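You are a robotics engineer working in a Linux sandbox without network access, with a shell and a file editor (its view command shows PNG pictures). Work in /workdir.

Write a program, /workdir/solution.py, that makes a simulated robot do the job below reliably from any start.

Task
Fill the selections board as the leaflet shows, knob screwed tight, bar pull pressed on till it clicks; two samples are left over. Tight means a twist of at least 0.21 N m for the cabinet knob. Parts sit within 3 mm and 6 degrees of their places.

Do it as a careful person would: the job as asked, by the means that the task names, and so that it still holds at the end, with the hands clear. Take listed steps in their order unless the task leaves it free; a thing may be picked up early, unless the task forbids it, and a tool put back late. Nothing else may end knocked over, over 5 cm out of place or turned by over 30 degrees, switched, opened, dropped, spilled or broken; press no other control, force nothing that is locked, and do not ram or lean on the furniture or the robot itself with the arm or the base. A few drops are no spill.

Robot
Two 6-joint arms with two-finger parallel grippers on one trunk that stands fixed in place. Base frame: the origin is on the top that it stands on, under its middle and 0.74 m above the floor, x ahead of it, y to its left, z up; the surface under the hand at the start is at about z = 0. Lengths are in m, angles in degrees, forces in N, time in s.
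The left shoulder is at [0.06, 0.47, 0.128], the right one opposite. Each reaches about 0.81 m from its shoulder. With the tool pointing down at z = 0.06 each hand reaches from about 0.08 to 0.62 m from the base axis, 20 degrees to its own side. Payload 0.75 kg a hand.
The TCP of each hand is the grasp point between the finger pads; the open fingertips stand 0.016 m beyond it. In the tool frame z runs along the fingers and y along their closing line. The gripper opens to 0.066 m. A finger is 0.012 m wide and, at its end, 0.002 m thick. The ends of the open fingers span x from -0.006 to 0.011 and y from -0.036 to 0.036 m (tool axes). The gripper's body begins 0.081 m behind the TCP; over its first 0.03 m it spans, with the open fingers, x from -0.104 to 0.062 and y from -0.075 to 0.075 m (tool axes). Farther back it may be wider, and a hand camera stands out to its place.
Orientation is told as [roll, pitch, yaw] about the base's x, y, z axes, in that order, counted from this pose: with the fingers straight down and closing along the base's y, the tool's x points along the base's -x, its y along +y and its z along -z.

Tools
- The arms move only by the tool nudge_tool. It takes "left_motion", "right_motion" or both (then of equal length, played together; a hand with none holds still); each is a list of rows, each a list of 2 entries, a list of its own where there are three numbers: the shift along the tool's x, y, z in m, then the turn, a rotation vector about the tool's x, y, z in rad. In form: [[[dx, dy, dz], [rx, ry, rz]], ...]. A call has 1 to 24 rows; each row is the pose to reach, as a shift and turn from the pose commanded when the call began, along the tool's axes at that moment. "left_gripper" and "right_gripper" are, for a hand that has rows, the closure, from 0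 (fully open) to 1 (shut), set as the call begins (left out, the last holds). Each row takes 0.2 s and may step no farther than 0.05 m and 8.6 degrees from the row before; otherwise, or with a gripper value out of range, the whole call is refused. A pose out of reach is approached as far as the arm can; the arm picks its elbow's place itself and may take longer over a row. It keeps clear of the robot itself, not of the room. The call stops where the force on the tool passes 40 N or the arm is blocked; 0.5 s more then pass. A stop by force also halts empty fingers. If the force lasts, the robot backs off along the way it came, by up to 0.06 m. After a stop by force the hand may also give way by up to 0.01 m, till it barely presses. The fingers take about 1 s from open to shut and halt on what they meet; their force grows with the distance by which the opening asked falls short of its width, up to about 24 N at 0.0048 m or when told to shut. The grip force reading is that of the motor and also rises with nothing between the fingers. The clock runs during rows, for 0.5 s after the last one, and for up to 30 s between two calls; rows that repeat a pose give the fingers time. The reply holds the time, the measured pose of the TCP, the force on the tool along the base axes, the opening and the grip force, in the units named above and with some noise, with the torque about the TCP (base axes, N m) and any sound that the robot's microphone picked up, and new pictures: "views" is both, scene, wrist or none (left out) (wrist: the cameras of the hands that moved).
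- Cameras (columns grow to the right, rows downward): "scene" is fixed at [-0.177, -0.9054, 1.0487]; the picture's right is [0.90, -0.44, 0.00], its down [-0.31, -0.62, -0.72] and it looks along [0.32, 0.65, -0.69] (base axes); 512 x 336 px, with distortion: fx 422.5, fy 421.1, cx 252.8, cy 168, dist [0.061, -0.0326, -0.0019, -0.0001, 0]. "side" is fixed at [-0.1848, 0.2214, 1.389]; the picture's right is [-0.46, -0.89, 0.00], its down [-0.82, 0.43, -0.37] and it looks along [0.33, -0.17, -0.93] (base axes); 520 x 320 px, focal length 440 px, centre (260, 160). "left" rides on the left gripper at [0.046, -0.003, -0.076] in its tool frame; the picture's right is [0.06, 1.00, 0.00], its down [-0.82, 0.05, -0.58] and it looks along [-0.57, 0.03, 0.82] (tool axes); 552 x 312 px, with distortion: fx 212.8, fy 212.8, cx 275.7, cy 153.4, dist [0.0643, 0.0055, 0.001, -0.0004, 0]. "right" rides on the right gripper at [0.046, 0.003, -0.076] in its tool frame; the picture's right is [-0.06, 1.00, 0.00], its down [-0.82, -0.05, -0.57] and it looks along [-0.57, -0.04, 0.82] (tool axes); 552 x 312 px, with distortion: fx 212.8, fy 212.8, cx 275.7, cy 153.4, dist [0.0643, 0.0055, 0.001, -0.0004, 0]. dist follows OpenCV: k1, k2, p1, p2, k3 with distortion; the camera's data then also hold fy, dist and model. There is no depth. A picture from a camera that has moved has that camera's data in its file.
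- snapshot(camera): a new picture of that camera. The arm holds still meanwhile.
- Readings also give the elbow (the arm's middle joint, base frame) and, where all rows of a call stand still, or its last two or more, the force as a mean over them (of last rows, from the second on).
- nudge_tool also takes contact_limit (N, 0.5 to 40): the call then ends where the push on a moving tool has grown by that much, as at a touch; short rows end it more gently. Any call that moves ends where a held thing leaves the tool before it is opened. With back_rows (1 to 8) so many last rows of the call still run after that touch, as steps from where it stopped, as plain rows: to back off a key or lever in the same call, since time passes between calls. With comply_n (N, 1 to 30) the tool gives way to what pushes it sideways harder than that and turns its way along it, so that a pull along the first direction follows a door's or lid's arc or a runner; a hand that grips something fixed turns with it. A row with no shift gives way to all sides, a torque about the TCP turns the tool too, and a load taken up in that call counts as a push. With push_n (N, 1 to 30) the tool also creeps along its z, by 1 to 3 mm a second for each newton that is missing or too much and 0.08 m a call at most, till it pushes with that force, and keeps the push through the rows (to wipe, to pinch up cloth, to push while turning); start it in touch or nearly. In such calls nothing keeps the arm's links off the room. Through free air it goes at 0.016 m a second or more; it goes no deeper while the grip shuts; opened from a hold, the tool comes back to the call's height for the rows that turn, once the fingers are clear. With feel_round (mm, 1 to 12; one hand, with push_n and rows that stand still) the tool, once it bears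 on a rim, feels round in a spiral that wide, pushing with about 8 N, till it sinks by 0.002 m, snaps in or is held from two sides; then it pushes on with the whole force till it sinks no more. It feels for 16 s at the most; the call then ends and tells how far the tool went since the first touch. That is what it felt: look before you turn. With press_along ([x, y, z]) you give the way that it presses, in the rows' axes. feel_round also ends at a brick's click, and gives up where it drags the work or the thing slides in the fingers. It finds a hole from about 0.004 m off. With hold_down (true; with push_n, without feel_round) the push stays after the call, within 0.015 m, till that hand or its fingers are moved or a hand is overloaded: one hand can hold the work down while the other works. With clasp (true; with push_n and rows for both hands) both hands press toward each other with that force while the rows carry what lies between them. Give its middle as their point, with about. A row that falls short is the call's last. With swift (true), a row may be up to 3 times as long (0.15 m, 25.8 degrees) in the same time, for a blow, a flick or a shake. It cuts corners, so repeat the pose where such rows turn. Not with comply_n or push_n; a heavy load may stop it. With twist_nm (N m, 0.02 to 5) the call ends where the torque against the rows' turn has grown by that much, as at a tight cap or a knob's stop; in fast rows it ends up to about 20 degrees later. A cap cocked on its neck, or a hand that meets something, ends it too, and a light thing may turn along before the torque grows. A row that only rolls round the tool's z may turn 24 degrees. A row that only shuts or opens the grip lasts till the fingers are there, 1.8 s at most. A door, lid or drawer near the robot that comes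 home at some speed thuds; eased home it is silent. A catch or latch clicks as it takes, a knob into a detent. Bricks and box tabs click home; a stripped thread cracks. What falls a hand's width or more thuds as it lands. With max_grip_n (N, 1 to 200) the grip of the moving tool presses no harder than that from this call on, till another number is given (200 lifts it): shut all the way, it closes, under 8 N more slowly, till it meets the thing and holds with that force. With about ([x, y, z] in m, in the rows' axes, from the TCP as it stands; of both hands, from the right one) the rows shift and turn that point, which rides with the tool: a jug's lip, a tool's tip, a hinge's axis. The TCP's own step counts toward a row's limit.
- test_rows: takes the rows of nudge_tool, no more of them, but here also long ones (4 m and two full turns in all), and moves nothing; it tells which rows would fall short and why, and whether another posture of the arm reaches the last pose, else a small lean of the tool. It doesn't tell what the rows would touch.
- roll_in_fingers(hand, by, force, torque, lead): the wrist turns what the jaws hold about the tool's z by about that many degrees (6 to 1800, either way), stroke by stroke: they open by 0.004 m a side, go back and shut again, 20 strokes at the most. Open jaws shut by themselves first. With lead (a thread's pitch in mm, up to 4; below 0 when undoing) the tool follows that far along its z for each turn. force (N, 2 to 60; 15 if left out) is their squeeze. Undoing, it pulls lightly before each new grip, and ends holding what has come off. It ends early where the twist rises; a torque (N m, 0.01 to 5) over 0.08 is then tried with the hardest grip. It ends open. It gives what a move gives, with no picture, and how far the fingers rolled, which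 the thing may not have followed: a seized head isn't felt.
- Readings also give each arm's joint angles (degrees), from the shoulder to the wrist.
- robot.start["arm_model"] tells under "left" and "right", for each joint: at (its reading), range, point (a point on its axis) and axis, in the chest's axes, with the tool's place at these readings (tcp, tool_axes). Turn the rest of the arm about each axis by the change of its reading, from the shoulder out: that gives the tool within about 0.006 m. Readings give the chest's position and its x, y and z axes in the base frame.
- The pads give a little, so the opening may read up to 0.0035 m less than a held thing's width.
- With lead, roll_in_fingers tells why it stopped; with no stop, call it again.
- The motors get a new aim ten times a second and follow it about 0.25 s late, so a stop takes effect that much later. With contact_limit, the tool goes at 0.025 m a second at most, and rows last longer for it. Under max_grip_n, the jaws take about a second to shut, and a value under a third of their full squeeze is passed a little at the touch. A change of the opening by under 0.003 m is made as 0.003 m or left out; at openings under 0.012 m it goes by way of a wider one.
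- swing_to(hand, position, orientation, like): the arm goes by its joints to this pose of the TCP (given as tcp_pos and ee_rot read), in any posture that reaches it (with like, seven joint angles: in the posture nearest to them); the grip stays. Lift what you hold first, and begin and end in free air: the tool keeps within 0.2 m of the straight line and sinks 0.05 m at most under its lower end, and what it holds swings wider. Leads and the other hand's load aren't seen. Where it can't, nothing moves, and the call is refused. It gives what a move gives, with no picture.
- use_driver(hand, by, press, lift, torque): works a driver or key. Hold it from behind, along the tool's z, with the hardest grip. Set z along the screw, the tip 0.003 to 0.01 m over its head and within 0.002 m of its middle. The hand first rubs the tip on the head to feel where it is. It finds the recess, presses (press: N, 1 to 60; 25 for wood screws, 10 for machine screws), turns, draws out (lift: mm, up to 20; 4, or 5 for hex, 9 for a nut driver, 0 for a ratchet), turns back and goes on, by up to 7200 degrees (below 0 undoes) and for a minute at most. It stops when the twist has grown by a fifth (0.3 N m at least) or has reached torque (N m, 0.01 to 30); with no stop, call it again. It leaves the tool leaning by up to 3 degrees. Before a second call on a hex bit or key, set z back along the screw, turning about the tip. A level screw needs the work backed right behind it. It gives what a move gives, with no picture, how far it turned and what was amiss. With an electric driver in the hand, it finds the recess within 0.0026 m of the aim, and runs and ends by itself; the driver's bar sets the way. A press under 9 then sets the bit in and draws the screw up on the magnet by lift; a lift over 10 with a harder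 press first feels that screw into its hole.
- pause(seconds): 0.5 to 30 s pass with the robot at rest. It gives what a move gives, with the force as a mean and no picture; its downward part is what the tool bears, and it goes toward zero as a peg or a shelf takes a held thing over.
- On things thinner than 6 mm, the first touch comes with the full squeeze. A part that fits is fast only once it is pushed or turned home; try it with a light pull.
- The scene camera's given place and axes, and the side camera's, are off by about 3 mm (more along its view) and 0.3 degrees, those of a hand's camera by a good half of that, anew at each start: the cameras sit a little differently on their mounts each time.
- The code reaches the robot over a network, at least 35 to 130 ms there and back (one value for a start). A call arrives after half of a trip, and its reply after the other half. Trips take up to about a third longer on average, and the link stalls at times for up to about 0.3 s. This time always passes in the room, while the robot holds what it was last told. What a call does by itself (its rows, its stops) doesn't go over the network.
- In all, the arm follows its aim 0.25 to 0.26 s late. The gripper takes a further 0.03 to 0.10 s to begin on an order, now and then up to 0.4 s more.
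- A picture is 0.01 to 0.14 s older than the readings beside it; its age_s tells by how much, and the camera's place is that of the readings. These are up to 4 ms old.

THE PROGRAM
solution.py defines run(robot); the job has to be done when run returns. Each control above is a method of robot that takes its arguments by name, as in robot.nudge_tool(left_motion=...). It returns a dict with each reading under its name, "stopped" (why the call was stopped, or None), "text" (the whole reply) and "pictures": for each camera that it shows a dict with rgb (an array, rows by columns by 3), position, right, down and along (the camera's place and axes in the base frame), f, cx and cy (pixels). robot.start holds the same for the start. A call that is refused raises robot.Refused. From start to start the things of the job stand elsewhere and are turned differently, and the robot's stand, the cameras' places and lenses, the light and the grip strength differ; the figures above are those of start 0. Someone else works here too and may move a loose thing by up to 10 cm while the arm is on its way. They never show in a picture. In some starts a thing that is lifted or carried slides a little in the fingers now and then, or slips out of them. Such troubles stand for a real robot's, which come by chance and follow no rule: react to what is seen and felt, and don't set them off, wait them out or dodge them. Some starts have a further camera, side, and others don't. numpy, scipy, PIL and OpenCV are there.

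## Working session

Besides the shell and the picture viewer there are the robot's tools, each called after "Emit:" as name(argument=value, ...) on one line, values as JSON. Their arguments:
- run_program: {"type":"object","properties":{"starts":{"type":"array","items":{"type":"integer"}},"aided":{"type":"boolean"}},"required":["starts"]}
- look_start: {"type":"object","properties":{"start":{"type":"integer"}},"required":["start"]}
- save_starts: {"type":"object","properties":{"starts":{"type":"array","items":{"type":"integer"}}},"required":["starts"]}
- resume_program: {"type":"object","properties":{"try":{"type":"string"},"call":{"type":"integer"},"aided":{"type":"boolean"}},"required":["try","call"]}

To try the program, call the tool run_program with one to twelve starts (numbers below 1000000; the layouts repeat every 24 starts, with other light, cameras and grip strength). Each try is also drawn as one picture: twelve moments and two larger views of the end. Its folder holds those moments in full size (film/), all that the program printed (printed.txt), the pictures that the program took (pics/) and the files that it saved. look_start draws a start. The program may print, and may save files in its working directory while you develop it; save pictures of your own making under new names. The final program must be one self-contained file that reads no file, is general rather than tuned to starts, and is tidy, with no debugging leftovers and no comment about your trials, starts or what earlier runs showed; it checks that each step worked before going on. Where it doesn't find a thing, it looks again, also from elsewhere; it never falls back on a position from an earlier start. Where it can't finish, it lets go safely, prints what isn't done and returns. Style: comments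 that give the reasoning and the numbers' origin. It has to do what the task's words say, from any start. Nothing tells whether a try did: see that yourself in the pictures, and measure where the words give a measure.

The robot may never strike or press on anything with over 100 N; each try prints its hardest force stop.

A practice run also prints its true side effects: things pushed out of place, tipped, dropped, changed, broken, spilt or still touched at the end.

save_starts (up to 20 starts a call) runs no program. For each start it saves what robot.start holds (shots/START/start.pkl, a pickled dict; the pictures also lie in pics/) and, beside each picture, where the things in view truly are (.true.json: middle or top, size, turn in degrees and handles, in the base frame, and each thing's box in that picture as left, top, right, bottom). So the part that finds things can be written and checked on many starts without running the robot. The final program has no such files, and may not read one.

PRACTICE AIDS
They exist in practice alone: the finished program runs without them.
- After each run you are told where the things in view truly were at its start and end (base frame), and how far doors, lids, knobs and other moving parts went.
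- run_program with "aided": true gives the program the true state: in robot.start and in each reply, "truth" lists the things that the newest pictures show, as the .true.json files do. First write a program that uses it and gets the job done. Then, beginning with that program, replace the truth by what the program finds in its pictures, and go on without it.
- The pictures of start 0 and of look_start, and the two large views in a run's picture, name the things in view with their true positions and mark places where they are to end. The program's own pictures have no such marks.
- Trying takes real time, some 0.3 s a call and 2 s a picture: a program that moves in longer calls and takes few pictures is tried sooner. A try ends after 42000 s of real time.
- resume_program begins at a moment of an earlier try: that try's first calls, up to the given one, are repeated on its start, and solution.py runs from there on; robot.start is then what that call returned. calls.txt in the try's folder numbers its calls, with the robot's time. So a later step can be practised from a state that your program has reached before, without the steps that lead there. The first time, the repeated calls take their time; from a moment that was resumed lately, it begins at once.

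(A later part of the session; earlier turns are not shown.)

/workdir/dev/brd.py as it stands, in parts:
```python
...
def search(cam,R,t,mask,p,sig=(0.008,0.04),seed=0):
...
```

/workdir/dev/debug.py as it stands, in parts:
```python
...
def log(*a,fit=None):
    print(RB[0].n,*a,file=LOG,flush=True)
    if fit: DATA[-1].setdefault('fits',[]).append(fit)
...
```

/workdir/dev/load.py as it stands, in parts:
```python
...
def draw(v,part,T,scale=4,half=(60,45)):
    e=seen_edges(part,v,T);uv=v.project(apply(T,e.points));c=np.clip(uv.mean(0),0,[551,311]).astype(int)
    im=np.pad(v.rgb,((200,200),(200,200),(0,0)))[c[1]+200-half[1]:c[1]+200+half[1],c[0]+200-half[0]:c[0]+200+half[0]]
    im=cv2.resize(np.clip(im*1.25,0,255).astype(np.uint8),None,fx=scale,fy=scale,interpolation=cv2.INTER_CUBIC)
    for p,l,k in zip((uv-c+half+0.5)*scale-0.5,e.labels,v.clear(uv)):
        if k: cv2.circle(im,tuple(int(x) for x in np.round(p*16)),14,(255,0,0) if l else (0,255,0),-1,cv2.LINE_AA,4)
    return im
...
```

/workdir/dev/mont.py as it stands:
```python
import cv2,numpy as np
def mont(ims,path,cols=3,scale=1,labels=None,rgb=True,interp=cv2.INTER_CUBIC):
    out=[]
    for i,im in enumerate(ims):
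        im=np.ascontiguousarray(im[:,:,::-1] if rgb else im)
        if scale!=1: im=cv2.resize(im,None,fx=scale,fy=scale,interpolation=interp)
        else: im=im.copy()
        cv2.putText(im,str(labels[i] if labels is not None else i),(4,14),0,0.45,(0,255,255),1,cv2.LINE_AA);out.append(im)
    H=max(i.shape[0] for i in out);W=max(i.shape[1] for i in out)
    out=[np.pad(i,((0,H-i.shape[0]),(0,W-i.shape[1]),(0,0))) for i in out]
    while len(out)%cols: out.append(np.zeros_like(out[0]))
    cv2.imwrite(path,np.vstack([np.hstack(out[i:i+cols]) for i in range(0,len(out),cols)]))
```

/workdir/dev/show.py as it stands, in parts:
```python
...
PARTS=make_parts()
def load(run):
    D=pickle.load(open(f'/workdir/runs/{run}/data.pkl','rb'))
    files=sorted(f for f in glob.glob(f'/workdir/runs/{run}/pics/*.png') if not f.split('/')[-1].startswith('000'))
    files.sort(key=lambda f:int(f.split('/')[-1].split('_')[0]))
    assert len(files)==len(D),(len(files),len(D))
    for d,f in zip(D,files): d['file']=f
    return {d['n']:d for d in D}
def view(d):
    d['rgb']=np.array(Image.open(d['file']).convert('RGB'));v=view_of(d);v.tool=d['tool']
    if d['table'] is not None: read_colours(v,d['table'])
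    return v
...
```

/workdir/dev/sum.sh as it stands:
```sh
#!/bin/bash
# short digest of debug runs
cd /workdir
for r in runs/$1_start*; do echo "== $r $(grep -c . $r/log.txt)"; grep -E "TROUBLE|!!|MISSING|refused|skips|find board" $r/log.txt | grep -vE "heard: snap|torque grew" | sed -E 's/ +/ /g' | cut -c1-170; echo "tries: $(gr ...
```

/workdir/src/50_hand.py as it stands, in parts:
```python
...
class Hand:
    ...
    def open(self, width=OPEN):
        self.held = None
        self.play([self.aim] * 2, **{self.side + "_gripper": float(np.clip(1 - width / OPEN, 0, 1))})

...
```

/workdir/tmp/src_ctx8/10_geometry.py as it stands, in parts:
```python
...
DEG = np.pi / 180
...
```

```bash
cd /workdir; dev/sum.sh 033; echo; tail -12 runs/033_start114/log.txt | cut -c1-200; tail -5 runs/033_start114/moves.txt | cut -c1-200; tail -4 runs/033_start114/calls.txt | cut -c1-200
```

```text
== runs/033_start102 576
388 !! nudge_tool ['stopped in row 11 (right hand): the held thing left the tool; the commanded pose is now the measured one']
388 TROUBLE the blue has slipped out of the fingers 
396 find board [ 0. -0. -0. 0. 0. -0.1] 0.9505703422053232
tries: oak1 waln1 marb1 gran1 teal1 oran1 gree1 blue1 yell1 back1 knob2 pull1  takes: 14
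twist n 14 0.34 0.38]
== runs/033_start103 656
520 TROUBLE the blue does not go into its place 
534 find board [ 0.2 0.5 -0.2 -0. 0. 0. ] 0.9722222222222222
730 TROUBLE the fingers do not get down round the knob 
739 find board [-0. -0.2 -0.2 -0. 0. -0. ] 0.9416666666666667
811 TROUBLE the fingers have not got hold of the knob 
820 find board [ 0. 0.2 0. -0. 0. 0. ] 0.9583333333333334
898 TROUBLE the fingers have not got hold of the knob 
907 find board [ 0.1 -0. -0.1 -0. 0. -0. ] 0.9380165289256198
974 TROUBLE a pose is out of the right arm's reach 
983 find board [ 0. -0. 0. -0. 0. 0.] 0.9294605809128631
1060 TROUBLE the fingers do not get down round the knob 
1069 find board [-0.2 0. 0.2 -0. 0. -0. ] 0.9291666666666667
1146 TROUBLE the fingers do not get down round the knob 
tries: oak1 waln1 marb1 gran1 teal1 oran1 gree1 blue9 yell1 back1  takes: 16
== runs/033_start104 651
tries: oak1 waln1 marb2 gran1 teal1 oran1 gree1 blue1 yell1 back1 knob2 pull2  takes: 13
twist n 26 0.35 0.35]
== runs/033_start114 240
tries: oak1 waln1 marb1 gran1 teal1 oran1  takes: 7
== runs/033_start94 633
301 !! nudge_tool ["right hand out of reach, approached as far as the arm can: row 15 (row 15: the arm would meet the robot's body; short by 0.006 m and 0.0 degrees)"]
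301 TROUBLE the right arm was stopped: it fell short 
309 find board [-0.2 -0.3 -0.1 -0. 0. -0.1] 1.0
371 refused orange 0 10 4
tries: oak1 waln1 marb1 gran1 teal1 oran1 gree2 blue1 yell1 back2 knob2 pull1  takes: 14
twist n 23 0.34 0.39]
== runs/033_start99 549
252 TROUBLE the teal is not where it was 
260 find board [ 0.5 0.3 -0.2 0. 0. 0. ] 0.9799426934097422
tries: oak1 waln1 marb1 gran1 teal1 oran1 gree1 blue1 yell1 back1 knob1 pull1  takes: 13
twist n 14 0.34 0.36]

336  hover [ 0.1 -0.4 -3.6 -0.1  0.3 -0.3]
338   held [ 0.4  0.1 -1.5  0.   0.   0.1] [0.98 0.98] [0.78 0.78]
338   board 1 [-0.1  0.3  0.   0.   0.   0.1] 0.81
338    lead [-0.3  1.   0.6  0.3  0.1  0.4] [-0.02 -0.16  0.71  0.4  -0.53  0.09]
338  hover [-0.1  1.1  0.7  0.6 -0.5  0.4]
339 landed [-0.3  0.9  0.1  0.1 -0.   0.1] [0.6 3.4 4.7] 4.1
348 pushed orange [ 0.1  0.8 -5.2  0.3 -0.1  0.3] [-1.3 -4.9 12.8] 
349   held [ 0.2 -0.1 -1.4 -0.1 -0.1  0.3] [0.97 0.97] [0.95 0.9 ]
349   kin [-0.2  0.5 -5.4  0.1  0.1 -0. ] seen [-0.5  0.4 -4.7 -0.2  0.  -0.1] 0.8
349   rise -5.3 0.8
352   board 4 [-0.1  0.1  0.1 -0.  -0.   0.1] 0.74
352   at
347 572.6 nudge r 2 {} [0.1716, 0.1171, 0.0431] [-1.6, 3.7, 11.6] 0.0411 []
348 573.6 nudge r 2 {} [0.1717, 0.1171, 0.0431] [-1.3, -4.9, 12.8] 0.0411 []
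350 575.2 nudge r 2 {'right_gripper': 0.091} [0.1712, 0.1162, 0.0406] [-1.8, -2.7, 12.1] 0.0596 []
351 576.7 nudge r 5 {} [0.1616, 0.1051, 0.0512] [0.1, 1.7, -6.9] 0.0599 []
354 578.9 nudge r 6 {} [0.215, 0.141, 0.1103] [0.2, -1.3, 2.4] 0.0599 []
352 576.8 s snapshot
353 577.0 s test_rows
354 578.9 s nudge_tool
355 579.0 s snapshot
```

```bash
cd /workdir && cat src/20_camera.py | sed -n 1,84p; sed -n 60,146p src/30_board.py
```

```text
# --------------------------------------------------------------------------------------
# Pictures, and fitting the edges of a known shape to them
# --------------------------------------------------------------------------------------
def sample(image, uv):
    """Bilinear look-up at pixel positions of shape (rows, columns, 2)."""
    uv = np.clip(uv, -1e4, 1e4).astype(np.float32)
    return cv2.remap(image, uv[..., 0], uv[..., 1], cv2.INTER_LINEAR,
                     borderMode=cv2.BORDER_REPLICATE)


class View:
    """One picture with its lens, the camera's pose and the pixels that the fingers hide."""

    def __init__(self, picture):
        self.rgb = np.asarray(picture["rgb"])
        axes = np.array([picture["right"], picture["down"], picture["along"]], float).T
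        self.read = pose(picture["position"], Rotation.from_matrix(axes).as_matrix())
        self.pose = self.read
        self.focal = np.array([picture["f"], picture.get("fy", picture["f"])], float)
        self.centre = np.array([picture["cx"], picture["cy"]], float)
        self.dist = np.array(picture.get("dist", np.zeros(5)), float)
        self.hidden = np.zeros(self.rgb.shape[:2], np.uint8)

    def logs(self):
        """Log brightness, warmth (red over blue) and greenness: shade changes only the first."""
        r, g, b = np.moveaxis(np.log(self.rgb.astype(np.float32) + 6), -1, 0)
        return np.dstack([(r + g + b) / 3, r - b, g - (r + b) / 2])

    def pixels(self, local):
        """Pixel positions of points in the camera's frame."""
        xy = np.clip(local[..., :2] / np.maximum(local[..., 2:], 1e-4), -2.5, 2.5)
        x, y = xy[..., 0], xy[..., 1]
        k1, k2, p1, p2, k3 = self.dist
        r = x * x + y * y
        gain = 1 + r * (k1 + r * (k2 + r * k3))
        return self.centre + self.focal * np.stack(
            [x * gain + 2 * p1 * x * y + p2 * (r + 2 * x * x),
             y * gain + 2 * p2 * x * y + p1 * (r + 2 * y * y)], axis=-1)

    def project(self, points):
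        return self.pixels((points - self.pose[:3, 3]) @ self.pose[:3, :3])

    def clear(self, uv, border=3):
        """Which pixel positions are in the picture and not behind a finger."""
        rows, columns = self.hidden.shape
        u, v = uv[..., 0], uv[..., 1]
        inside = (u > border) & (u < columns - 1 - border) & (v > border) & (v < rows - 1 - border)
        return inside & (self.hidden[np.clip(v, 0, rows - 1).astype(int),
                                     np.clip(u, 0, columns - 1).astype(int)] == 0)

    def normals(self, T, edges):
        """Pixels of the edges of a body at T in the camera's frame, and their normals."""
        local = apply(T, edges.points)
        uv = self.pixels(local)
        along = self.pixels(local + 0.1 * MM * edges.tangents @ T[:3, :3].T) - uv
        across = self.pixels(local + 0.1 * MM * edges.outward @ T[:3, :3].T) - uv
        normal = unit(along[:, ::-1] * [1, -1])
        return uv, normal * np.sign((normal * across).sum(axis=1, keepdims=True))


class Edges:
    """Points on a body's edges, each with the edge's direction, a side and a label."""

    def __init__(self, points, tangents, outward, labels=0):
        self.points = np.asarray(points, float)
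        self.tangents = np.broadcast_to(tangents, self.points.shape)
        self.outward = np.broadcast_to(outward, self.points.shape)
        self.labels = np.broadcast_to(labels, len(self.points))

    def __len__(self):
        return len(self.points)

    def __getitem__(self, keep):
        return Edges(self.points[keep], self.tangents[keep], self.outward[keep], self.labels[keep])

    @staticmethod
    def joined(parts):
        return Edges(*(np.concatenate([getattr(part, name) for part in parts])
                       for name in ("points", "tangents", "outward", "labels")))


def rectangle(length, width):
    return np.array([[-1, -1], [1, -1], [1, 1], [-1, 1]]) * [length / 2, width / 2]

    seen = view.clear(uv)
    if seen.sum() < 25:
        return camera, None, 0.0
    every = 1 + seen.sum() // 200
    points, normal = edges.points[seen][::every], normal[seen][::every]
    doubt = view.focal[0] * max(spread[3:].max(), spread[0] / np.linalg.norm(camera[:3, 3] - pivot))
    blurs = [blur for blur in (5, 5, 4, 3, 3, 2, 2, 1.5, 1.5, 1, 1) if blur < 1.5 + doubt / 2]
    gradients = {}
    for blur in set(blurs):
        smooth = cv2.GaussianBlur(bright, (0, 0), blur)
        free = cv2.dilate(view.hidden, np.ones((int(2 * blur) + 1,) * 2, np.uint8)) == 0
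        gradients[blur] = np.dstack([cv2.Sobel(smooth, cv2.CV_32F, 1 - k, k, scale=blur / 8) * free
                                     for k in (0, 1)])

    def score(steps, number):
        uv = view.pixels(apply(inverse(moved(camera, steps, pivot)), points))
        rise = (sample(gradients[blurs[number]], uv) * normal).sum(axis=-1)
        return np.tanh(rise / 0.05).mean(axis=1)

    def misses(cameras):
        return ((view.pixels(apply(inverse(cameras), points)) - found) * normal).sum(axis=-1)

    step = evolve(score, spread, len(blurs), *((6000, 1200) if spread[3] > DEG else (1000, 300)))
    for reach in (3, 2, 2, 2):
        uv, normal = view.normals(inverse(moved(camera, step, pivot)), edges)
        seen = view.clear(uv)
        if seen.sum() < 25:
            return camera, None, 0.0
        points, uv, normal = edges.points[seen], uv[seen], normal[seen]
        offset, height = nearest_peak(*profiles(bright, uv, normal, reach), reach)
        found = uv + offset[:, None] * normal
        trust = np.clip(height / 0.12, 0, 1) * (height > 0.03)
        for _ in range(3):
            miss, jacobian = slopes(lambda steps: misses(moved(camera, step + steps, pivot)), 6)
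            weight = trust / (1 + (miss / (0.2 * reach)) ** 2)
            step = step - np.linalg.solve(jacobian.T @ (jacobian * weight[:, None]) + np.diag(spread**-2),
                                          jacobian.T @ (weight * miss) + step / spread**2)
    camera = moved(camera, step, pivot)
    miss, jacobian = slopes(lambda steps: misses(moved(camera, steps)), 6)
    # Neighbouring edge points err together, hence 0.5 px where a single one gives 0.2 px.
    information = jacobian.T @ (jacobian * weight[:, None]) / 0.5**2 + 100 * np.eye(6)
    return camera, information, np.mean((abs(miss) < 0.7) & (trust > 0.2))


def board_template(pixel):
    """Brightness and warmth of the board from above, against those of the table."""
    half = int(0.23 / pixel)
    image = np.zeros((2 * half + 1, 2 * half + 1, 2), np.float32)

    def paint(polygon, value):
        cv2.fillPoly(image, [np.round((polygon[:, ::-1] / pixel + half) * 16).astype(np.int32)],
                     value, shift=4)

    paint(rectangle(*BOARD_SIZE), (-0.35, -0.4))
    for shape in RECESS_RIMS.values():
        paint(shape, (-0.55, -0.4))
    for shape in [DOOR_RIM] + [at + LABEL_SHAPE for at in LABELS]:
        paint(shape, (0.1, -0.15))
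    return image


def locate_board(view, base):
    """A first guess of the board's pose, ahead of base: match its plan with the picture laid flat."""
    pixel = 4 * MM
    xs, ys = np.arange(-0.1, 0.7, pixel), np.arange(-0.48, 0.48, pixel)
    uv = view.project(apply(base, np.stack(np.broadcast_arrays(xs[:, None], ys, BOARD_TOP), axis=-1)))
    seen = view.clear(uv).astype(np.float32)[..., None]

    def band(image, weight):
        def mean(blur):
            total = cv2.GaussianBlur(weight, (0, 0), blur)[..., None] + 1e-3
            return cv2.GaussianBlur(image * weight, (0, 0), blur) / total
        return np.clip((mean(1.2) - mean(7)) * np.float32([1, 2]), -0.3, 0.3) * weight

    flat = band(sample(view.logs(), uv)[..., :2], seen)
    plan = board_template(pixel)
    plan = band(plan, np.ones_like(plan[..., :1]))
    half, best = len(plan) // 2, (-np.inf, None)
    for yaw in range(-40, 41, 4):
        spin = cv2.getRotationMatrix2D((half, half), yaw, 1)
        match = cv2.matchTemplate(flat, cv2.warpAffine(plan, spin, plan.shape[:2]), cv2.TM_CCORR)
        row, column = np.unravel_index(match.argmax(), match.shape)
        if match.max() > best[0]:
            best = match.max(), flat_pose(xs[row + half], ys[column + half], 0, yaw * DEG)
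    return base @ best[1]
```

```bash
cd /workdir && awk '$1>=712 && $1<=900' runs/033_start103/log.txt | grep -v survey | cut -c1-190; awk '$1>=716 && $1<=735' runs/033_start103/moves.txt | cut -c1-150; python3 - <<'E'
exec(open('/workdir/dev/load.py').read())
d=pickle.load(open('/workdir/runs/033_start114/data.pkl','rb'))
for x in d[-2:]: print(x['n'],x['joints']/DEG)
E
```

```text
712   board 4 [ 0.  -0.1 -0.   0.2 -0.1  0.1] 0.98
712   at
712   fit [ 0.4  0.   0.3  0.7 -0.2  0. ] 0.91 1.79
712   fit [ 0.4 -0.1  0.3  0.5 -0.1 -0. ] 0.93 1.81
712 seated backplate [ 0.4 -0.1  0.3  0.5 -0.1 -0. ] 1.81 rise 0.5 
714 plan knob right 6.3 lean -10 -10 open [50. 50.] False [  50.   49.   51.  -10.   70. -141.   22.   24.   96.   -6.   68.   -4.]
718    lead [-1.   1.  -1.2 -0.1  0.3 -0. ] [-0.04 -0.65  0.45  0.07 -0.68 -0.13]
719 loose knob [ 4.6  1.9  9.8 -0.   0.  -0. ] 1.17
720    lead [-0.2 -1.7 -9.3 -0.4  0.6 -0. ] [ 0.06 -1.02  0.1  -0.04 -0.41 -0.07]
721    lead [-0.9 -0.2 -4.3 -0.4  0.3  0. ] [ 0.04 -1.21  0.11 -0.03 -0.45 -0.09]
722    lead [-0.4 -0.7 -6.  -0.3  0.1 -0. ] [ 0.02 -1.32 -0.11  0.03 -0.26 -0.14]
723    lead [ 0.2  1.3  7.6  0.4 -0.4  0.2] [-0.   -1.14  0.04  0.03 -0.41 -0.07]
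724 loose knob [ 2.   0.3  6.   0.   0.  -0. ] 1.0
725    lead [ 0.2 -0.4  3.6  0.4 -0.2  0.2] [ 0.03 -0.88 -0.23 -0.02 -0.21  0.02]
726 loose knob [ 0.5 -0.3  0.1  0.   0.   0. ] 1.2
727    lead [ 0.5  0.9  5.2  0.6 -0.5 -0.1] [ 0.02 -0.63 -0.38 -0.   -0.04 -0.04]
728 loose knob [-0.   0.1  0.6 -0.   0.  -0. ] 1.0
729    lead [ 0.1  1.3  3.7  0.1 -0.1 -0. ] [-0.01 -0.65 -0.1  -0.   -0.26 -0.05]
730 loose knob [ 0.1  0.3 -0.2  0.   0.   0. ] 0.73
730 take knob right [-1.1  0.5  3.8 -0.1 -0.2  0. ] 8
730 TROUBLE the fingers do not get down round the knob 
739 find board [-0.  -0.2 -0.2 -0.   0.  -0. ] 0.9416666666666667
800 plan knob right 6.3 lean -10 -10 open [50. 50.] False [  50.   49.   51.  -10.   70. -141.   22.   24.   96.   -6.   68.   -4.]
804    lead [-0.8 -0.7 -6.6 -0.3  0.3  0.2] [ 0.01 -0.86 -0.3   0.07 -0.04  0.03]
805 loose knob [ 2.1  2.1  6.   0.  -0.   0. ] 1.28
806    lead [-0.8 -1.1 -0.4 -0.1  0.3 -0.1] [ 0.05 -0.79 -0.46 -0.03 -0.11  0.03]
807    lead [ 0.6  0.6  2.9  0.2 -0.5  0. ] [ 0.01 -0.61 -0.57  0.09  0.05 -0.04]
808 loose knob [ 3.3 -0.3  6.2 -0.  -0.   0. ] 1.19
809    lead [ 1.1  0.   4.6  0.5 -0.3 -0.1] [ 0.06 -0.39 -0.68  0.05  0.18 -0.05]
810 loose knob [ 1.8  0.   2.8 -0.   0.  -0. ] 1.02
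810 take knob right [-0.   0.1  1.8 -0.4 -0.5 -0.2] 4
811 TROUBLE the fingers have not got hold of the knob 
820 find board [ 0.   0.2  0.  -0.   0.   0. ] 0.9583333333333334
881 plan knob right 6.3 lean -10 -10 open [50. 50.] False [  50.   49.   50.  -10.   70. -141.   22.   24.   96.   -6.   68.   -4.]
885    lead [ 0.4 -1.9 -4.3 -0.2  0.3 -0.1] [ 0.2  -0.94 -0.46 -0.05 -0.01  0.08]
886 loose knob [-0.1  0.4 -1.  -0.   0.   0. ] 1.55
887    lead [-1.1  1.9  0.7  0.1 -0.2  0.2] [ 0.06 -0.91 -0.43  0.02  0.06  0.05]
888    lead [-1.1  1.1  2.6  0.   0.   0. ] [-0.01 -0.87 -0.28  0.   -0.13  0.03]
889    lead [ 0.5  0.5  3.   0.1 -0.1  0. ] [-0.01 -0.87 -0.07  0.01 -0.28  0.06]
890    lead [ 0.1  0.4  4.2  0.5 -0.2 -0.2] [-0.   -0.67 -0.19 -0.02 -0.2  -0.01]
891 loose knob [ 1.7  1.3  5.3  0.  -0.   0. ] 1.17
892    lead [-0.   0.8  2.9  0.2 -0.2  0. ] [-0.02 -0.59 -0.15 -0.01 -0.22 -0.02]
893 loose knob [ 2.9  0.9  4.6 -0.   0.  -0. ] 1.3
894    lead [-0.1 -0.2  0.7  0.  -0.2  0.1] [-0.04 -0.49 -0.3   0.05 -0.11 -0.01]
895 loose knob [ 1.9 -0.6  5.  -0.   0.  -0. ] 0.95
896    lead [ 2.2 -0.1  2.2 -0.1 -0.1 -0.1] [ 0.   -0.62  0.07  0.1  -0.35  0.04]
897 loose knob [1.2 0.1 1.4 0.  0.  0. ] 1.1
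897 take knob right [-1.2 -0.9  0.6  0.1 -0.2 -0.1] 8
898 TROUBLE the fingers have not got hold of the knob 
717 1196.5 nudge r 21 {} [0.4592, -0.0312, 0.0642] [1.9, 2.4, 3.5] 0.0492 []
718 1200.4 nudge r 16 {} [0.4588, -0.029, 0.0548] [0.2, 1.3, 3.5] 0.0492 []
720 1204.9 nudge r 18 {} [0.4642, -0.0299, 0.0525] [6.7, 7.7, 0.9] 0.0492 []
721 1208.9 nudge r 17 {} [0.4635, -0.0284, 0.0575] [7.7, 9.4, 2.3] 0.0492 []
722 1212.9 nudge r 17 {} [0.464, -0.0288, 0.0559] [10.7, 12.9, 1.6] 0.0492 []
723 1216.8 nudge r 16 {} [0.4645, -0.0267, 0.0472] [3.7, 3.4, 3.4] 0.0492 []
725 1221.1 nudge r 17 {} [0.4665, -0.0282, 0.0492] [2.2, 3.1, 2.8] 0.0492 []
727 1225.4 nudge r 17 {} [0.4673, -0.0272, 0.0509] [-0.8, -1.9, 4.1] 0.0492 []
729 1229.7 nudge r 17 {} [0.4669, -0.0267, 0.05] [1.2, 2.5, 5.0] 0.0492 []
731 1231.3 nudge r 2 {'right_gripper': 0.073} [0.4666, -0.0272, 0.0459] [4.1, 4.5, 2.9] 0.0612 []
732 1232.2 swing r 0 {'hand': 'right', 'position': [0.468320541812773, -0.02598831355350454, 0.07516602177448876], 'orientation': [1.1473002114976656,
733 1233.6 nudge r 4 {} [0.4665, -0.0281, 0.0897] [-8.8, -10.4, -4.0] 0.0612 []
735 1239.2 nudge r 23 {} [0.4282, -0.3481, 0.2343] [11.9, 4.7, 2.9] 0.0612 []
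352 [  86.95   44.72   57.59  -22.23   69.12 -119.13]
355 [82.23   nan   nan   nan   nan   nan]
```

```bash
cd /workdir && python3 dev/show.py 033_start103 719 724 805 886
```

```text
(no output)
```

View /workdir/tmp/a.png

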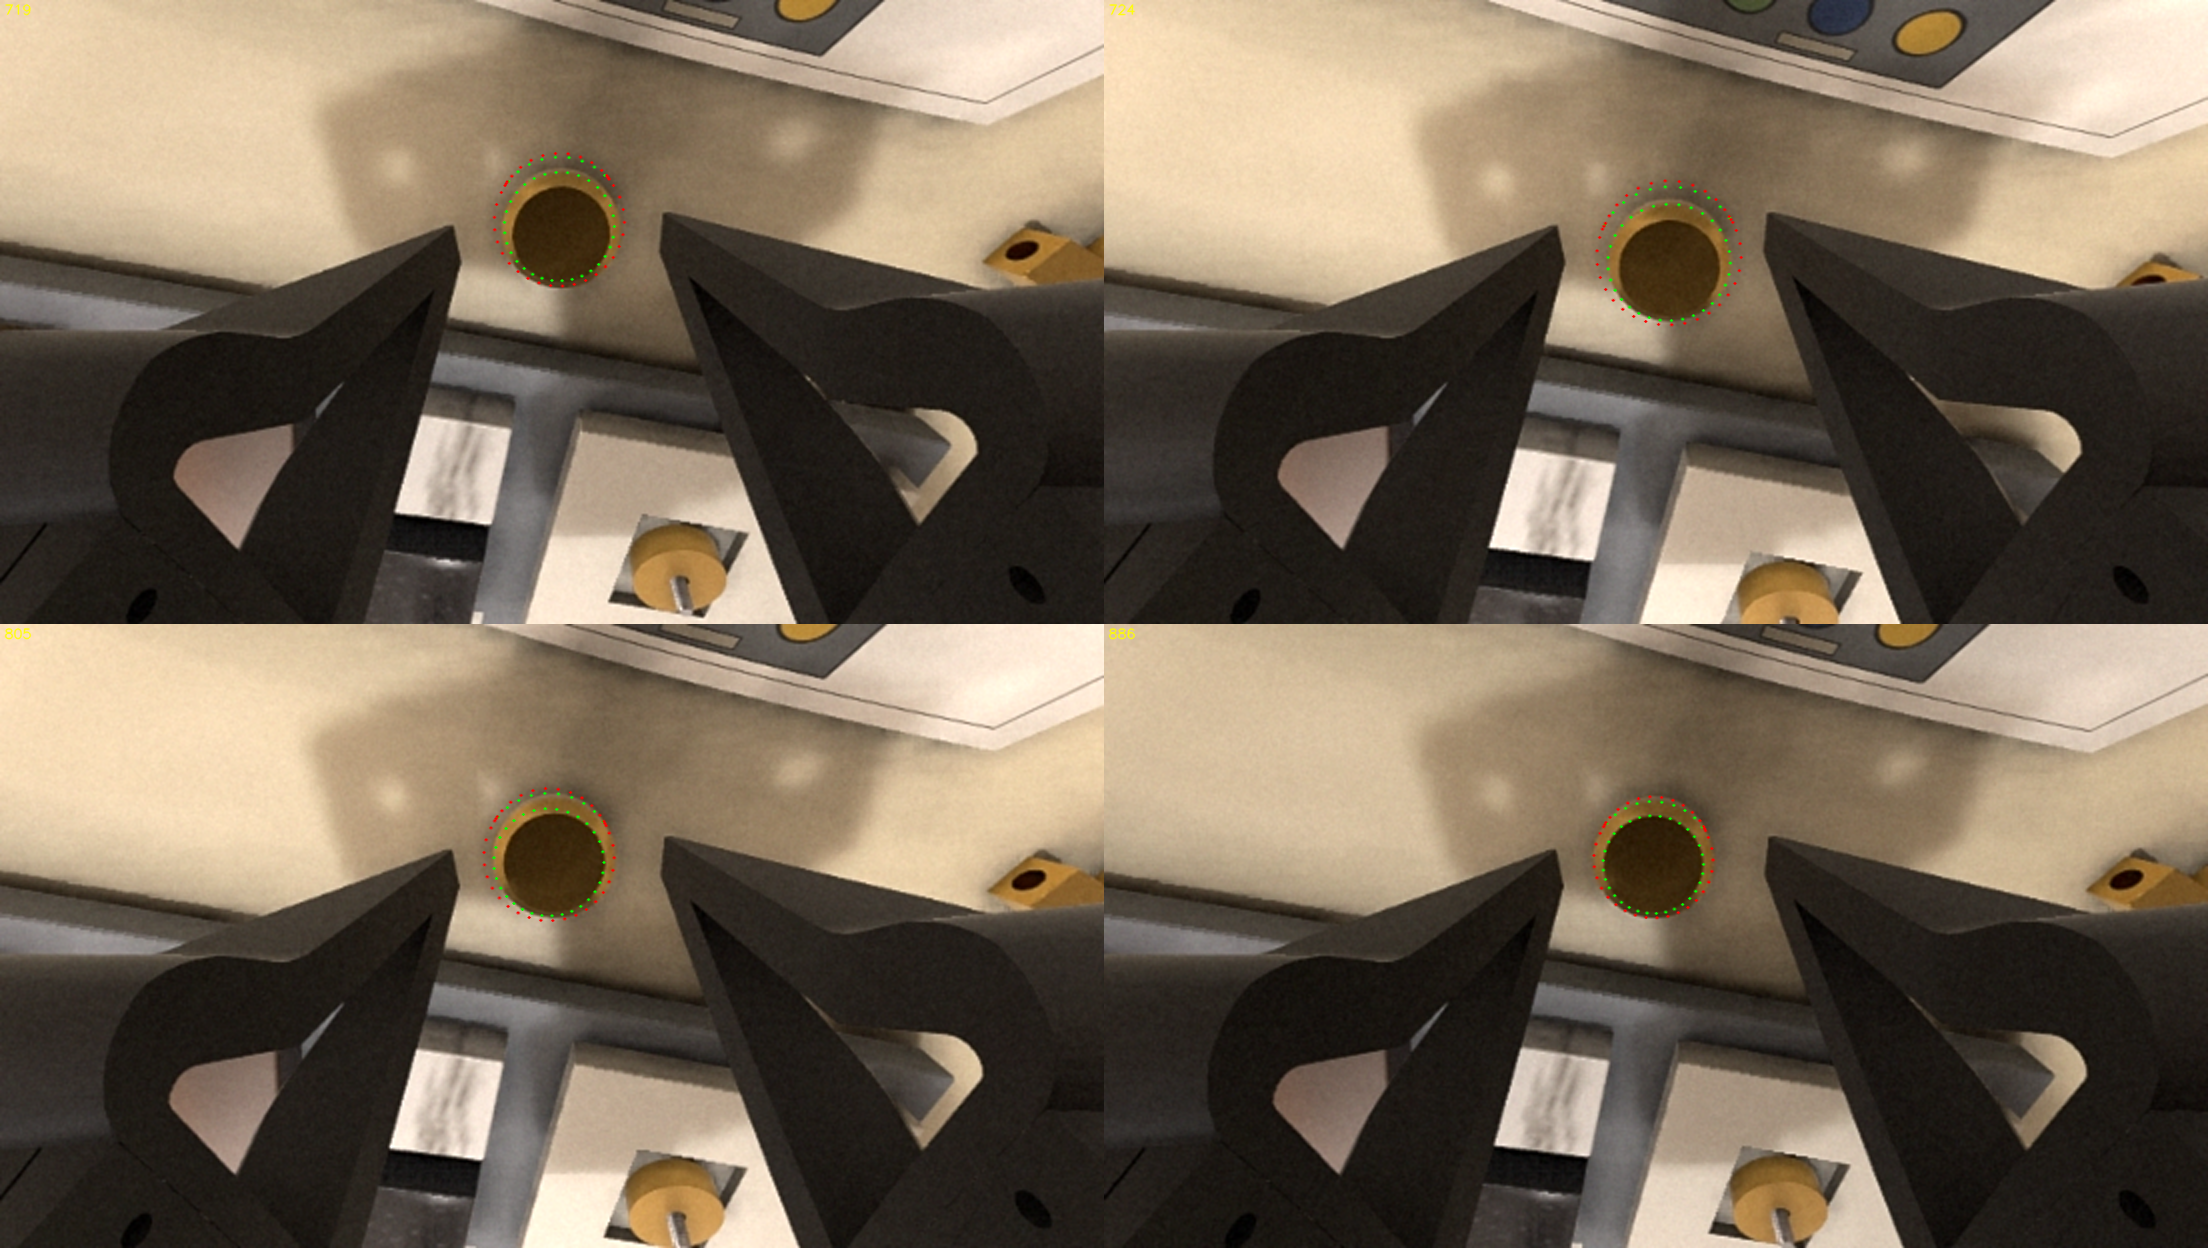

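```bash
cd /workdir && cat > tmp/f3.py <<'E'
import glob,re,collections,numpy as np
Z=collections.defaultdict(list)
for f in sorted(glob.glob('/workdir/runs/02[6-9]_start*/log.txt')+glob.glob('/workdir/runs/03*_start*/log.txt')):
    acc=None
    for l in open(f):
        w=l.split()
        if len(w)<2: continue
        if w[1]=='plan': acc=np.zeros(3);name=w[2]
        if w[1]=='loose':
            acc=acc+np.array([float(x) for x in re.search(r'\[(.*?)\]',l).group(1).split()][:3]);sc=float(w[-1])
        if w[1]=='take': Z[name].append((acc[2],sc,f.split('/')[-2],w[0]))
for k,v in Z.items():
    z=np.array([a[0] for a in v]);s=np.array([a[1] for a in v])
    print(k,len(z),'dz',np.percentile(z,[0,10,50,90,100]).round(1),'score',np.percentile(s,[0,10,50]).round(2),[(a[2],a[3],round(a[0])) for a in v if abs(a[0])>4.5][:6])
E
python3 tmp/f3.py
```

```text
oak 37 dz [-4.6 -1.9 -0.1  1.1  2.1] score [1.52 1.56 1.74] [('026_start8', '109', -5)]
walnut 37 dz [-1.8 -1.2 -0.4  0.6  1.6] score [0.98 1.15 1.53] []
marble 35 dz [-2.6 -1.6 -0.2  1.2  2. ] score [1.04 1.08 1.44] []
granite 36 dz [-2.4 -1.  -0.2  1.1  2.5] score [1.07 1.21 1.71] []
teal 46 dz [-2.9 -2.4 -0.6  1.1  6.8] score [1.29 1.56 1.73] [('031_start70', '465', 7)]
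orange 34 dz [-2.4 -1.7 -0.7  0.3  1.3] score [1.15 1.56 1.78] []
green 32 dz [-2.8 -2.4 -1.   0.6  1.5] score [1.35 1.51 1.94] []
blue 33 dz [-2.4 -1.2 -0.5  0.9  2.7] score [1.31 1.6  1.93] []
yellow 31 dz [-2.6 -1.3  0.1  1.   3.1] score [1.14 1.59 1.82] []
backplate 35 dz [-2.3 -1.2 -0.5  0.6  1.2] score [1.24 1.62 1.84] []
knob 34 dz [-3.7 -2.2 -0.6  4.  16.3] score [0.73 1.12 1.68] [('033_start103', '730', 16), ('033_start103', '810', 15), ('033_start103', '897', 15), ('033_start103', '1060', 5)]
pull 66 dz [-3.9 -1.7  0.5  1.8  2.2] score [1.46 1.54 1.67] []
```

```bash
cd /workdir && awk '$1>=395 && $1<=522' runs/033_start103/log.txt | grep -E "plan|take|held|pushed|kin|rise|landed" | cut -c1-170 | awk 'NR<=48'; echo; awk '$1>=774 && $1<=786' runs/031_start76/moves.txt | cut -c1-200; awk '$1>=293 && $1<=303' runs/033_start94/log.txt | cut -c1-170
```

```text
397   held [-0.2 -0.2 -0.2  0.  -0.3 -0. ] [0.99 1.01] [1.   0.78]
400   held [-0.  -0.2 -0.3 -0.   0.  -0. ] [0.84 0.84] [0.91 0.88]
403   held [-0.  -0.2 -0.4  0.1  0.   0. ] [0.75 0.75] [0.91 0.91]
405   held [ 0.2 -0.1 -1.7  0.1 -4.2  0. ] [0.79 0.82] [0.82 0.86]
407   held [ 1.2 -0.2 -2.2  0.1 -2.2 -0. ] [0.85 0.85] [0.81 0.81]
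409   held [ 2.1  0.1 -3.1 -0.1 -0.2  0. ] [0.85 0.85] [0.78 0.78]
410 landed [ 1.3 -1.   0.1  0.  -0.2 -0.1] [-0.9 -2.3 12. ] 4.7
412 pushed blue [ 1.3 -1.   0.  -0.1 -0.3  0. ] [-3.5 -9.5 14. ] 
413   held [ 0.2  0.3 -2.5 -0.1 -3.5 -0. ] [0.72 0.72] [0.72 0.89]
413   kin [-0.1 -0.5 -0.8  2.3  2.   0.1] seen [-0.1 -0.5 -0.8  2.2  2.1 -0. ] 0.93
413   rise 0.1 0.4
420   held [ 0.3  0.3 -2.6 -0.1 -3.2 -0. ] [0.79 0.79] [0.86 0.86]
422   held [ 0.5  0.5 -2.8 -0.  -3.2  0. ] [0.8 0.8] [0.81 0.81]
424   held [ 1.2  0.3 -3.1 -0.  -1.2  0. ] [0.83 0.81] [0.91 0.91]
425 landed [0.2 0.  0.1 0.1 0.  0. ] [0.  0.2 7.6] 3.9
426 pushed blue [ 0.3  0.   0.   0.1 -0.  -0.1] [-0.9 -1.  13.3] 
427   held [ 1.2  0.2 -3.2  0.  -1.5  0. ] [0.79 0.79] [0.94 0.94]
427   kin [ 0.2 -0.6  0.3  0.3  0.  -0.1] seen [ 0.1 -0.5  0.3  0.4 -0.  -0.1] 0.94
427   rise 0.3 0.3
436   held [ 1.5  0.3 -3.3 -0.1 -0.8  0. ] [0.78 0.79] [0.89 0.86]
437 landed [ 0.8 -0.1  0.3  0.  -0.1 -0.2] [-0.5 -0.4 10.4] 3.8
438 pushed blue [ 0.7 -0.1  0.2  0.1 -0.3 -0.2] [ 0.5  2.6 16.6] 
439   held [ 0.6  0.4 -3.  -0.1 -3.3  0. ] [0.74 0.75] [0.83 0.83]
439   kin [-0.  -0.1 -0.3  1.9  1.5 -0.1] seen [-0.  -0.4 -0.2  1.9  1.5 -0.1] 0.93
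439   rise 0.5 0.3
448   held [ 0.6  0.4 -3.1 -0.1 -3.6 -0. ] [0.8 0.8] [0.86 0.89]
450   held [ 2.7  0.1 -4.9 -0.1 -2.2 -0. ] [0.81 0.84] [1.   0.72]
452   held [ 4.  -0.1 -5.8  0.   0.9 -0. ] [0.76 0.72] [0.61 0.53]
454   held [ 4.   0.2 -5.  -0.1  1.8 -0.1] [0.73 0.73] [0.56 0.58]
455 landed [-0.1  1.5  3.2  0.3 -0.2  0. ] [-1.7 -1.6 16.9] 10.7
458 pushed blue [-0.4  1.1  1.8  0.2  0.   0.2] [ -5.1 -12.3  18.8] 
459   held [ 4.5  0.4 -6.7 -0.   1.4  0. ] [0.64 0.67] [0.42 0.5 ]
459   kin [-0.4  0.3  3.7  0.5  0.2  0.1] seen [-0.4  0.5  3.8  0.5  0.2  0.1] 0.95
459   rise 3.8 0.7
461   held [ 4.2  0.1 -6.3 -0.1  1.3 -0.1] [0.75 0.76] [0.53 0.53]
463   held [ 4.   0.1 -6.2 -0.1  0.7 -0. ] [0.71 0.7 ] [0.53 0.53]
465   held [ 0.1 -0.2 -3.5  0.  -4.6  0. ] [0.67 0.75] [0.58 0.94]
467   held [-0.2 -0.1 -3.3  0.  -5.2 -0. ] [0.76 0.76] [0.97 0.97]
468 landed [-0.1  0.2  1.9  0.2  0.   0.3] [-0.6  2.8 11. ] 4.0
469 pushed blue [-0.   0.3  1.8  0.2 -0.1  0.2] [-0.7  1.3 15.5] 
470   held [-0.4  0.2 -1.4 -0.1 -4.3  0. ] [0.79 0.8 ] [0.83 0.83]
470   kin [ 0.  -0.7 -0.  -0.5 -0.7  0.1] seen [-0.1 -0.5 -0.1 -0.6 -0.8  0.1] 0.89
470   rise 0.2 0.2
479   held [ 0.6  0.3 -1.8  0.  -2.2 -0. ] [0.83 0.84] [0.94 0.89]
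481   held [ 1.   0.5 -1.8 -0.1 -1.  -0. ] [0.77 0.78] [0.92 0.75]
483   held [ 1.8  0.7 -3.4 -0.  -3.1 -0. ] [0.69 0.72] [0.69 0.67]
485   held [ 2.7  0.4 -3.4 -0.1 -1.2 -0. ] [0.76 0.77] [0.58 0.58]
486 landed [ 1.1  0.4  2.1  0.  -0.1 -0.2] [-1.6 -0.3 15.8] 8.6

774 1475.7 nudge r 1 {} [0.3438, -0.1023, 0.0657] [1.4, 1.0, 5.7] 0.0309 []
775 1476.5 nudge r 1 {} [0.3438, -0.1023, 0.0657] [-0.1, 0.0, 6.7] 0.0309 []
776 1477.3 nudge r 1 {} [0.3438, -0.1023, 0.0657] [2.2, 1.5, 5.8] 0.0309 []
777 1478.1 nudge r 1 {} [0.3438, -0.1023, 0.0657] [1.1, 0.2, 5.8] 0.0309 []
778 1478.9 nudge r 1 {} [0.3438, -0.1023, 0.0657] [0.6, 0.4, 6.1] 0.0309 []
779 1479.7 nudge r 1 {} [0.3438, -0.1023, 0.0657] [0.6, -0.2, 6.1] 0.0309 []
780 1481.2 nudge r 2 {'right_gripper': 0.242} [0.3437, -0.1024, 0.0657] [-1.8, -2.7, -0.6] 0.0498 ["right hand out of reach, approached as far as the arm can: row 1 (row 1: the arm can't take that pos
781 1482.8 nudge r 5 {} [0.3444, -0.102, 0.0923] [0.0, -0.1, -7.6] 0.0498 []
782 1483.7 swing r 0 {'hand': 'right', 'position': [0.34615941383668175, -0.09970621541446303, 0.13077987692088489], 'orientation': [0.337079824281107, 1.3447539535394237, -175.58541444741547], 'like'
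785 1486.2 nudge r 7 {} [0.4122, -0.0989, 0.1363] [-12.2, -12.8, -4.8] 0.0498 []
296    lead [ 1.3  1.9 -1.4  0.8 -0.2 -0.2] [ 0.27 -0.28  0.27 -0.67  0.12  0.72]
297 loose orange [ 0.2  0.4  0.1  0.   0.  -2. ] 1.54
298    lead [-1.   0.5  2.3 -0.3 -0.1  0.2] [ 0.04  0.21  0.22 -0.54 -0.18  0.48]
299    lead [-1.1 -0.7 -1.3  0.3  0.1 -0.2] [ 0.29  0.1   0.14 -0.6  -0.09  0.67]
300    lead [ 1.1  0.3  2.7  0.2 -0.   0.1] [ 0.26  0.2   0.3  -0.64 -0.36  0.72]
301 !! nudge_tool ["right hand out of reach, approached as far as the arm can: row 15 (row 15: the arm would meet the robot's body; short by 0.006 m and 0.0 degrees)"]
301 TROUBLE the right arm was stopped: it fell short 
```

```bash
cd /workdir && python3 - <<'E'
exec(open('/workdir/dev/show.py').read().split("if __name__")[0])
D=load('033_start103');ims=[];ns=[397,403,405,409,413,427,454,467]
for n in ns:
    d=D[n];v=view(d);name,T=d['fits'][0];ims.append(draw(v,PARTS[name],T,3,(75,65)))
mont(ims,'/workdir/tmp/a.png',4,labels=ns)
E
awk '$1>=385 && $1<=397' runs/033_start103/log.txt | grep -E "plan|take" | cut -c1-170;  awk '$1>=397 && $1<=413' runs/033_start103/moves.txt | cut -c1-120
```

```text
385 plan blue right 1.9 lean -10 -10 open [56. 56.] True [ 85. -15. 149.  -5.  54.  -2.  72.  24.  93. -14.  65. -57.]
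394 take blue right [-0.3 -0.   0.6 -0.1 -0.  -0.2] 4
399 668.2 nudge r 17 {} [0.2315, -0.0681, 0.0737] [0.0, 1.3, 4.4] 0.0362 []
401 672.4 nudge r 16 {} [0.2326, -0.0707, 0.0519] [1.0, 1.0, 2.9] 0.0362 []
402 676.4 nudge r 17 {} [0.2324, -0.0709, 0.0463] [-0.4, 0.7, 4.9] 0.0362 []
404 680.8 nudge r 17 {} [0.2319, -0.069, 0.0463] [0.9, 0.7, 3.3] 0.0362 []
406 685.2 nudge r 17 {} [0.2302, -0.0676, 0.0447] [0.6, 0.9, 4.2] 0.0362 []
408 689.6 nudge r 17 {} [0.2309, -0.0674, 0.0451] [0.0, 1.3, 4.7] 0.0362 []
410 694.1 nudge r 17 {} [0.2321, -0.0696, 0.0404] [-0.9, -2.3, 12.0] 0.0362 []
411 695.1 nudge r 2 {} [0.2321, -0.0696, 0.0404] [-1.6, -6.3, 12.0] 0.0362 []
412 696.2 nudge r 2 {} [0.2321, -0.0696, 0.0403] [-3.5, -9.5, 14.0] 0.0362 []
```

View /workdir/tmp/a.png

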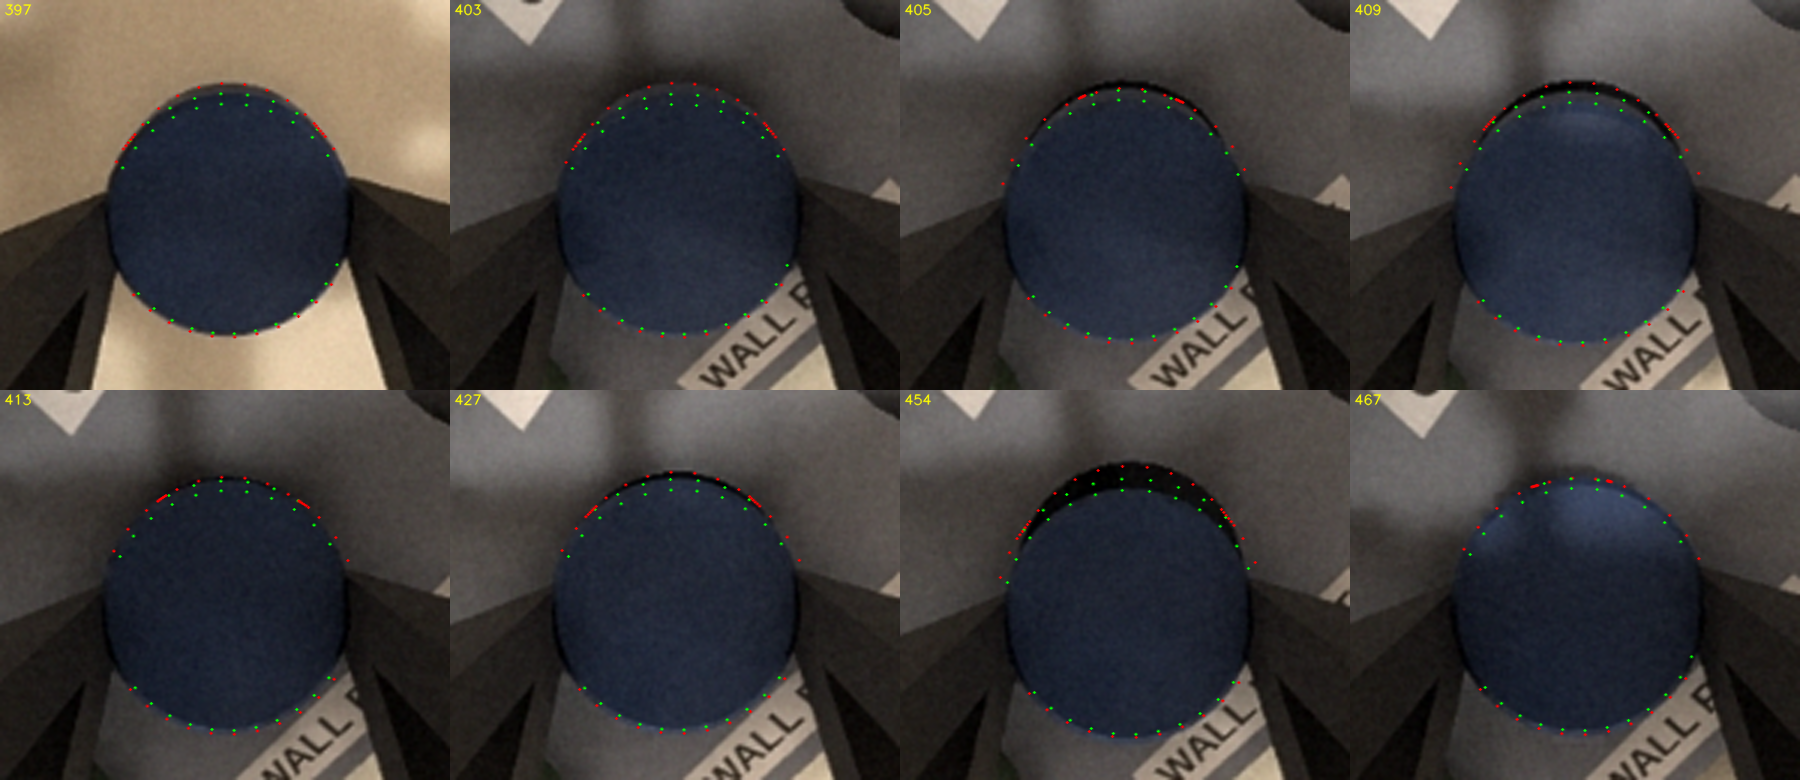

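```bash
cd /workdir && cat > tmp/f4.py <<'E'
import glob,re,collections,numpy as np
def arrs(l): return [np.array([float(x) for x in m.split()]) for m in re.findall(r'\[(.*?)\]',l)]
rows=[];N=0
for f in sorted(glob.glob('/workdir/runs/02[6-9]_start*/log.txt')+glob.glob('/workdir/runs/03*_start*/log.txt')):
    L=open(f).read().split('\n');prev=None
    for i,l in enumerate(L):
        w=l.split()
        if len(w)<2: continue
        if w[1]=='plan': name=w[2];prev=np.zeros(6);k=0;pushed=0
        if w[1]=='pushed': pushed+=1
        if w[1]=='held':
            d,m,s=arrs(l)[:3];N+=1
            if m[1]>m[0]+0.021:
                nxt=[arrs(x)[0] for x in L[i+1:i+14] if ' held ' in x][:1]
                more=0
                for x in L[i+1:]:
                    if ' pushed ' in x: more+=1
                    if ' seated ' in x or 'TROUBLE' in x: break
                rows.append((s[0],f"{f.split('/')[-2][:12]} {w[0]} {name[:5]} k{k} p{pushed} more{more} jump {(d-prev)[[0,2,4]].round(1)} m{m} s{s}"))
            prev=d;k+=1
print(N,len(rows))
for s,t in sorted(rows,key=lambda r:-r[0]): print(t)
E
python3 tmp/f4.py | head -90
```

```text
Traceback (most recent call last):
  File "/workdir/tmp/f4.py", line 14, in <module>
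    nxt=[arrs(x)[0] for x in L[i+1:i+14] if ' held ' in x][:1]
         ~~~~^^^
  File "/workdir/tmp/f4.py", line 2, in arrs
    def arrs(l): return [np.array([float(x) for x in m.split()]) for m in re.findall(r'\[(.*?)\]',l)]
                                   ~~~~~^^^
ValueError: could not convert string to float: "'stopped"
```

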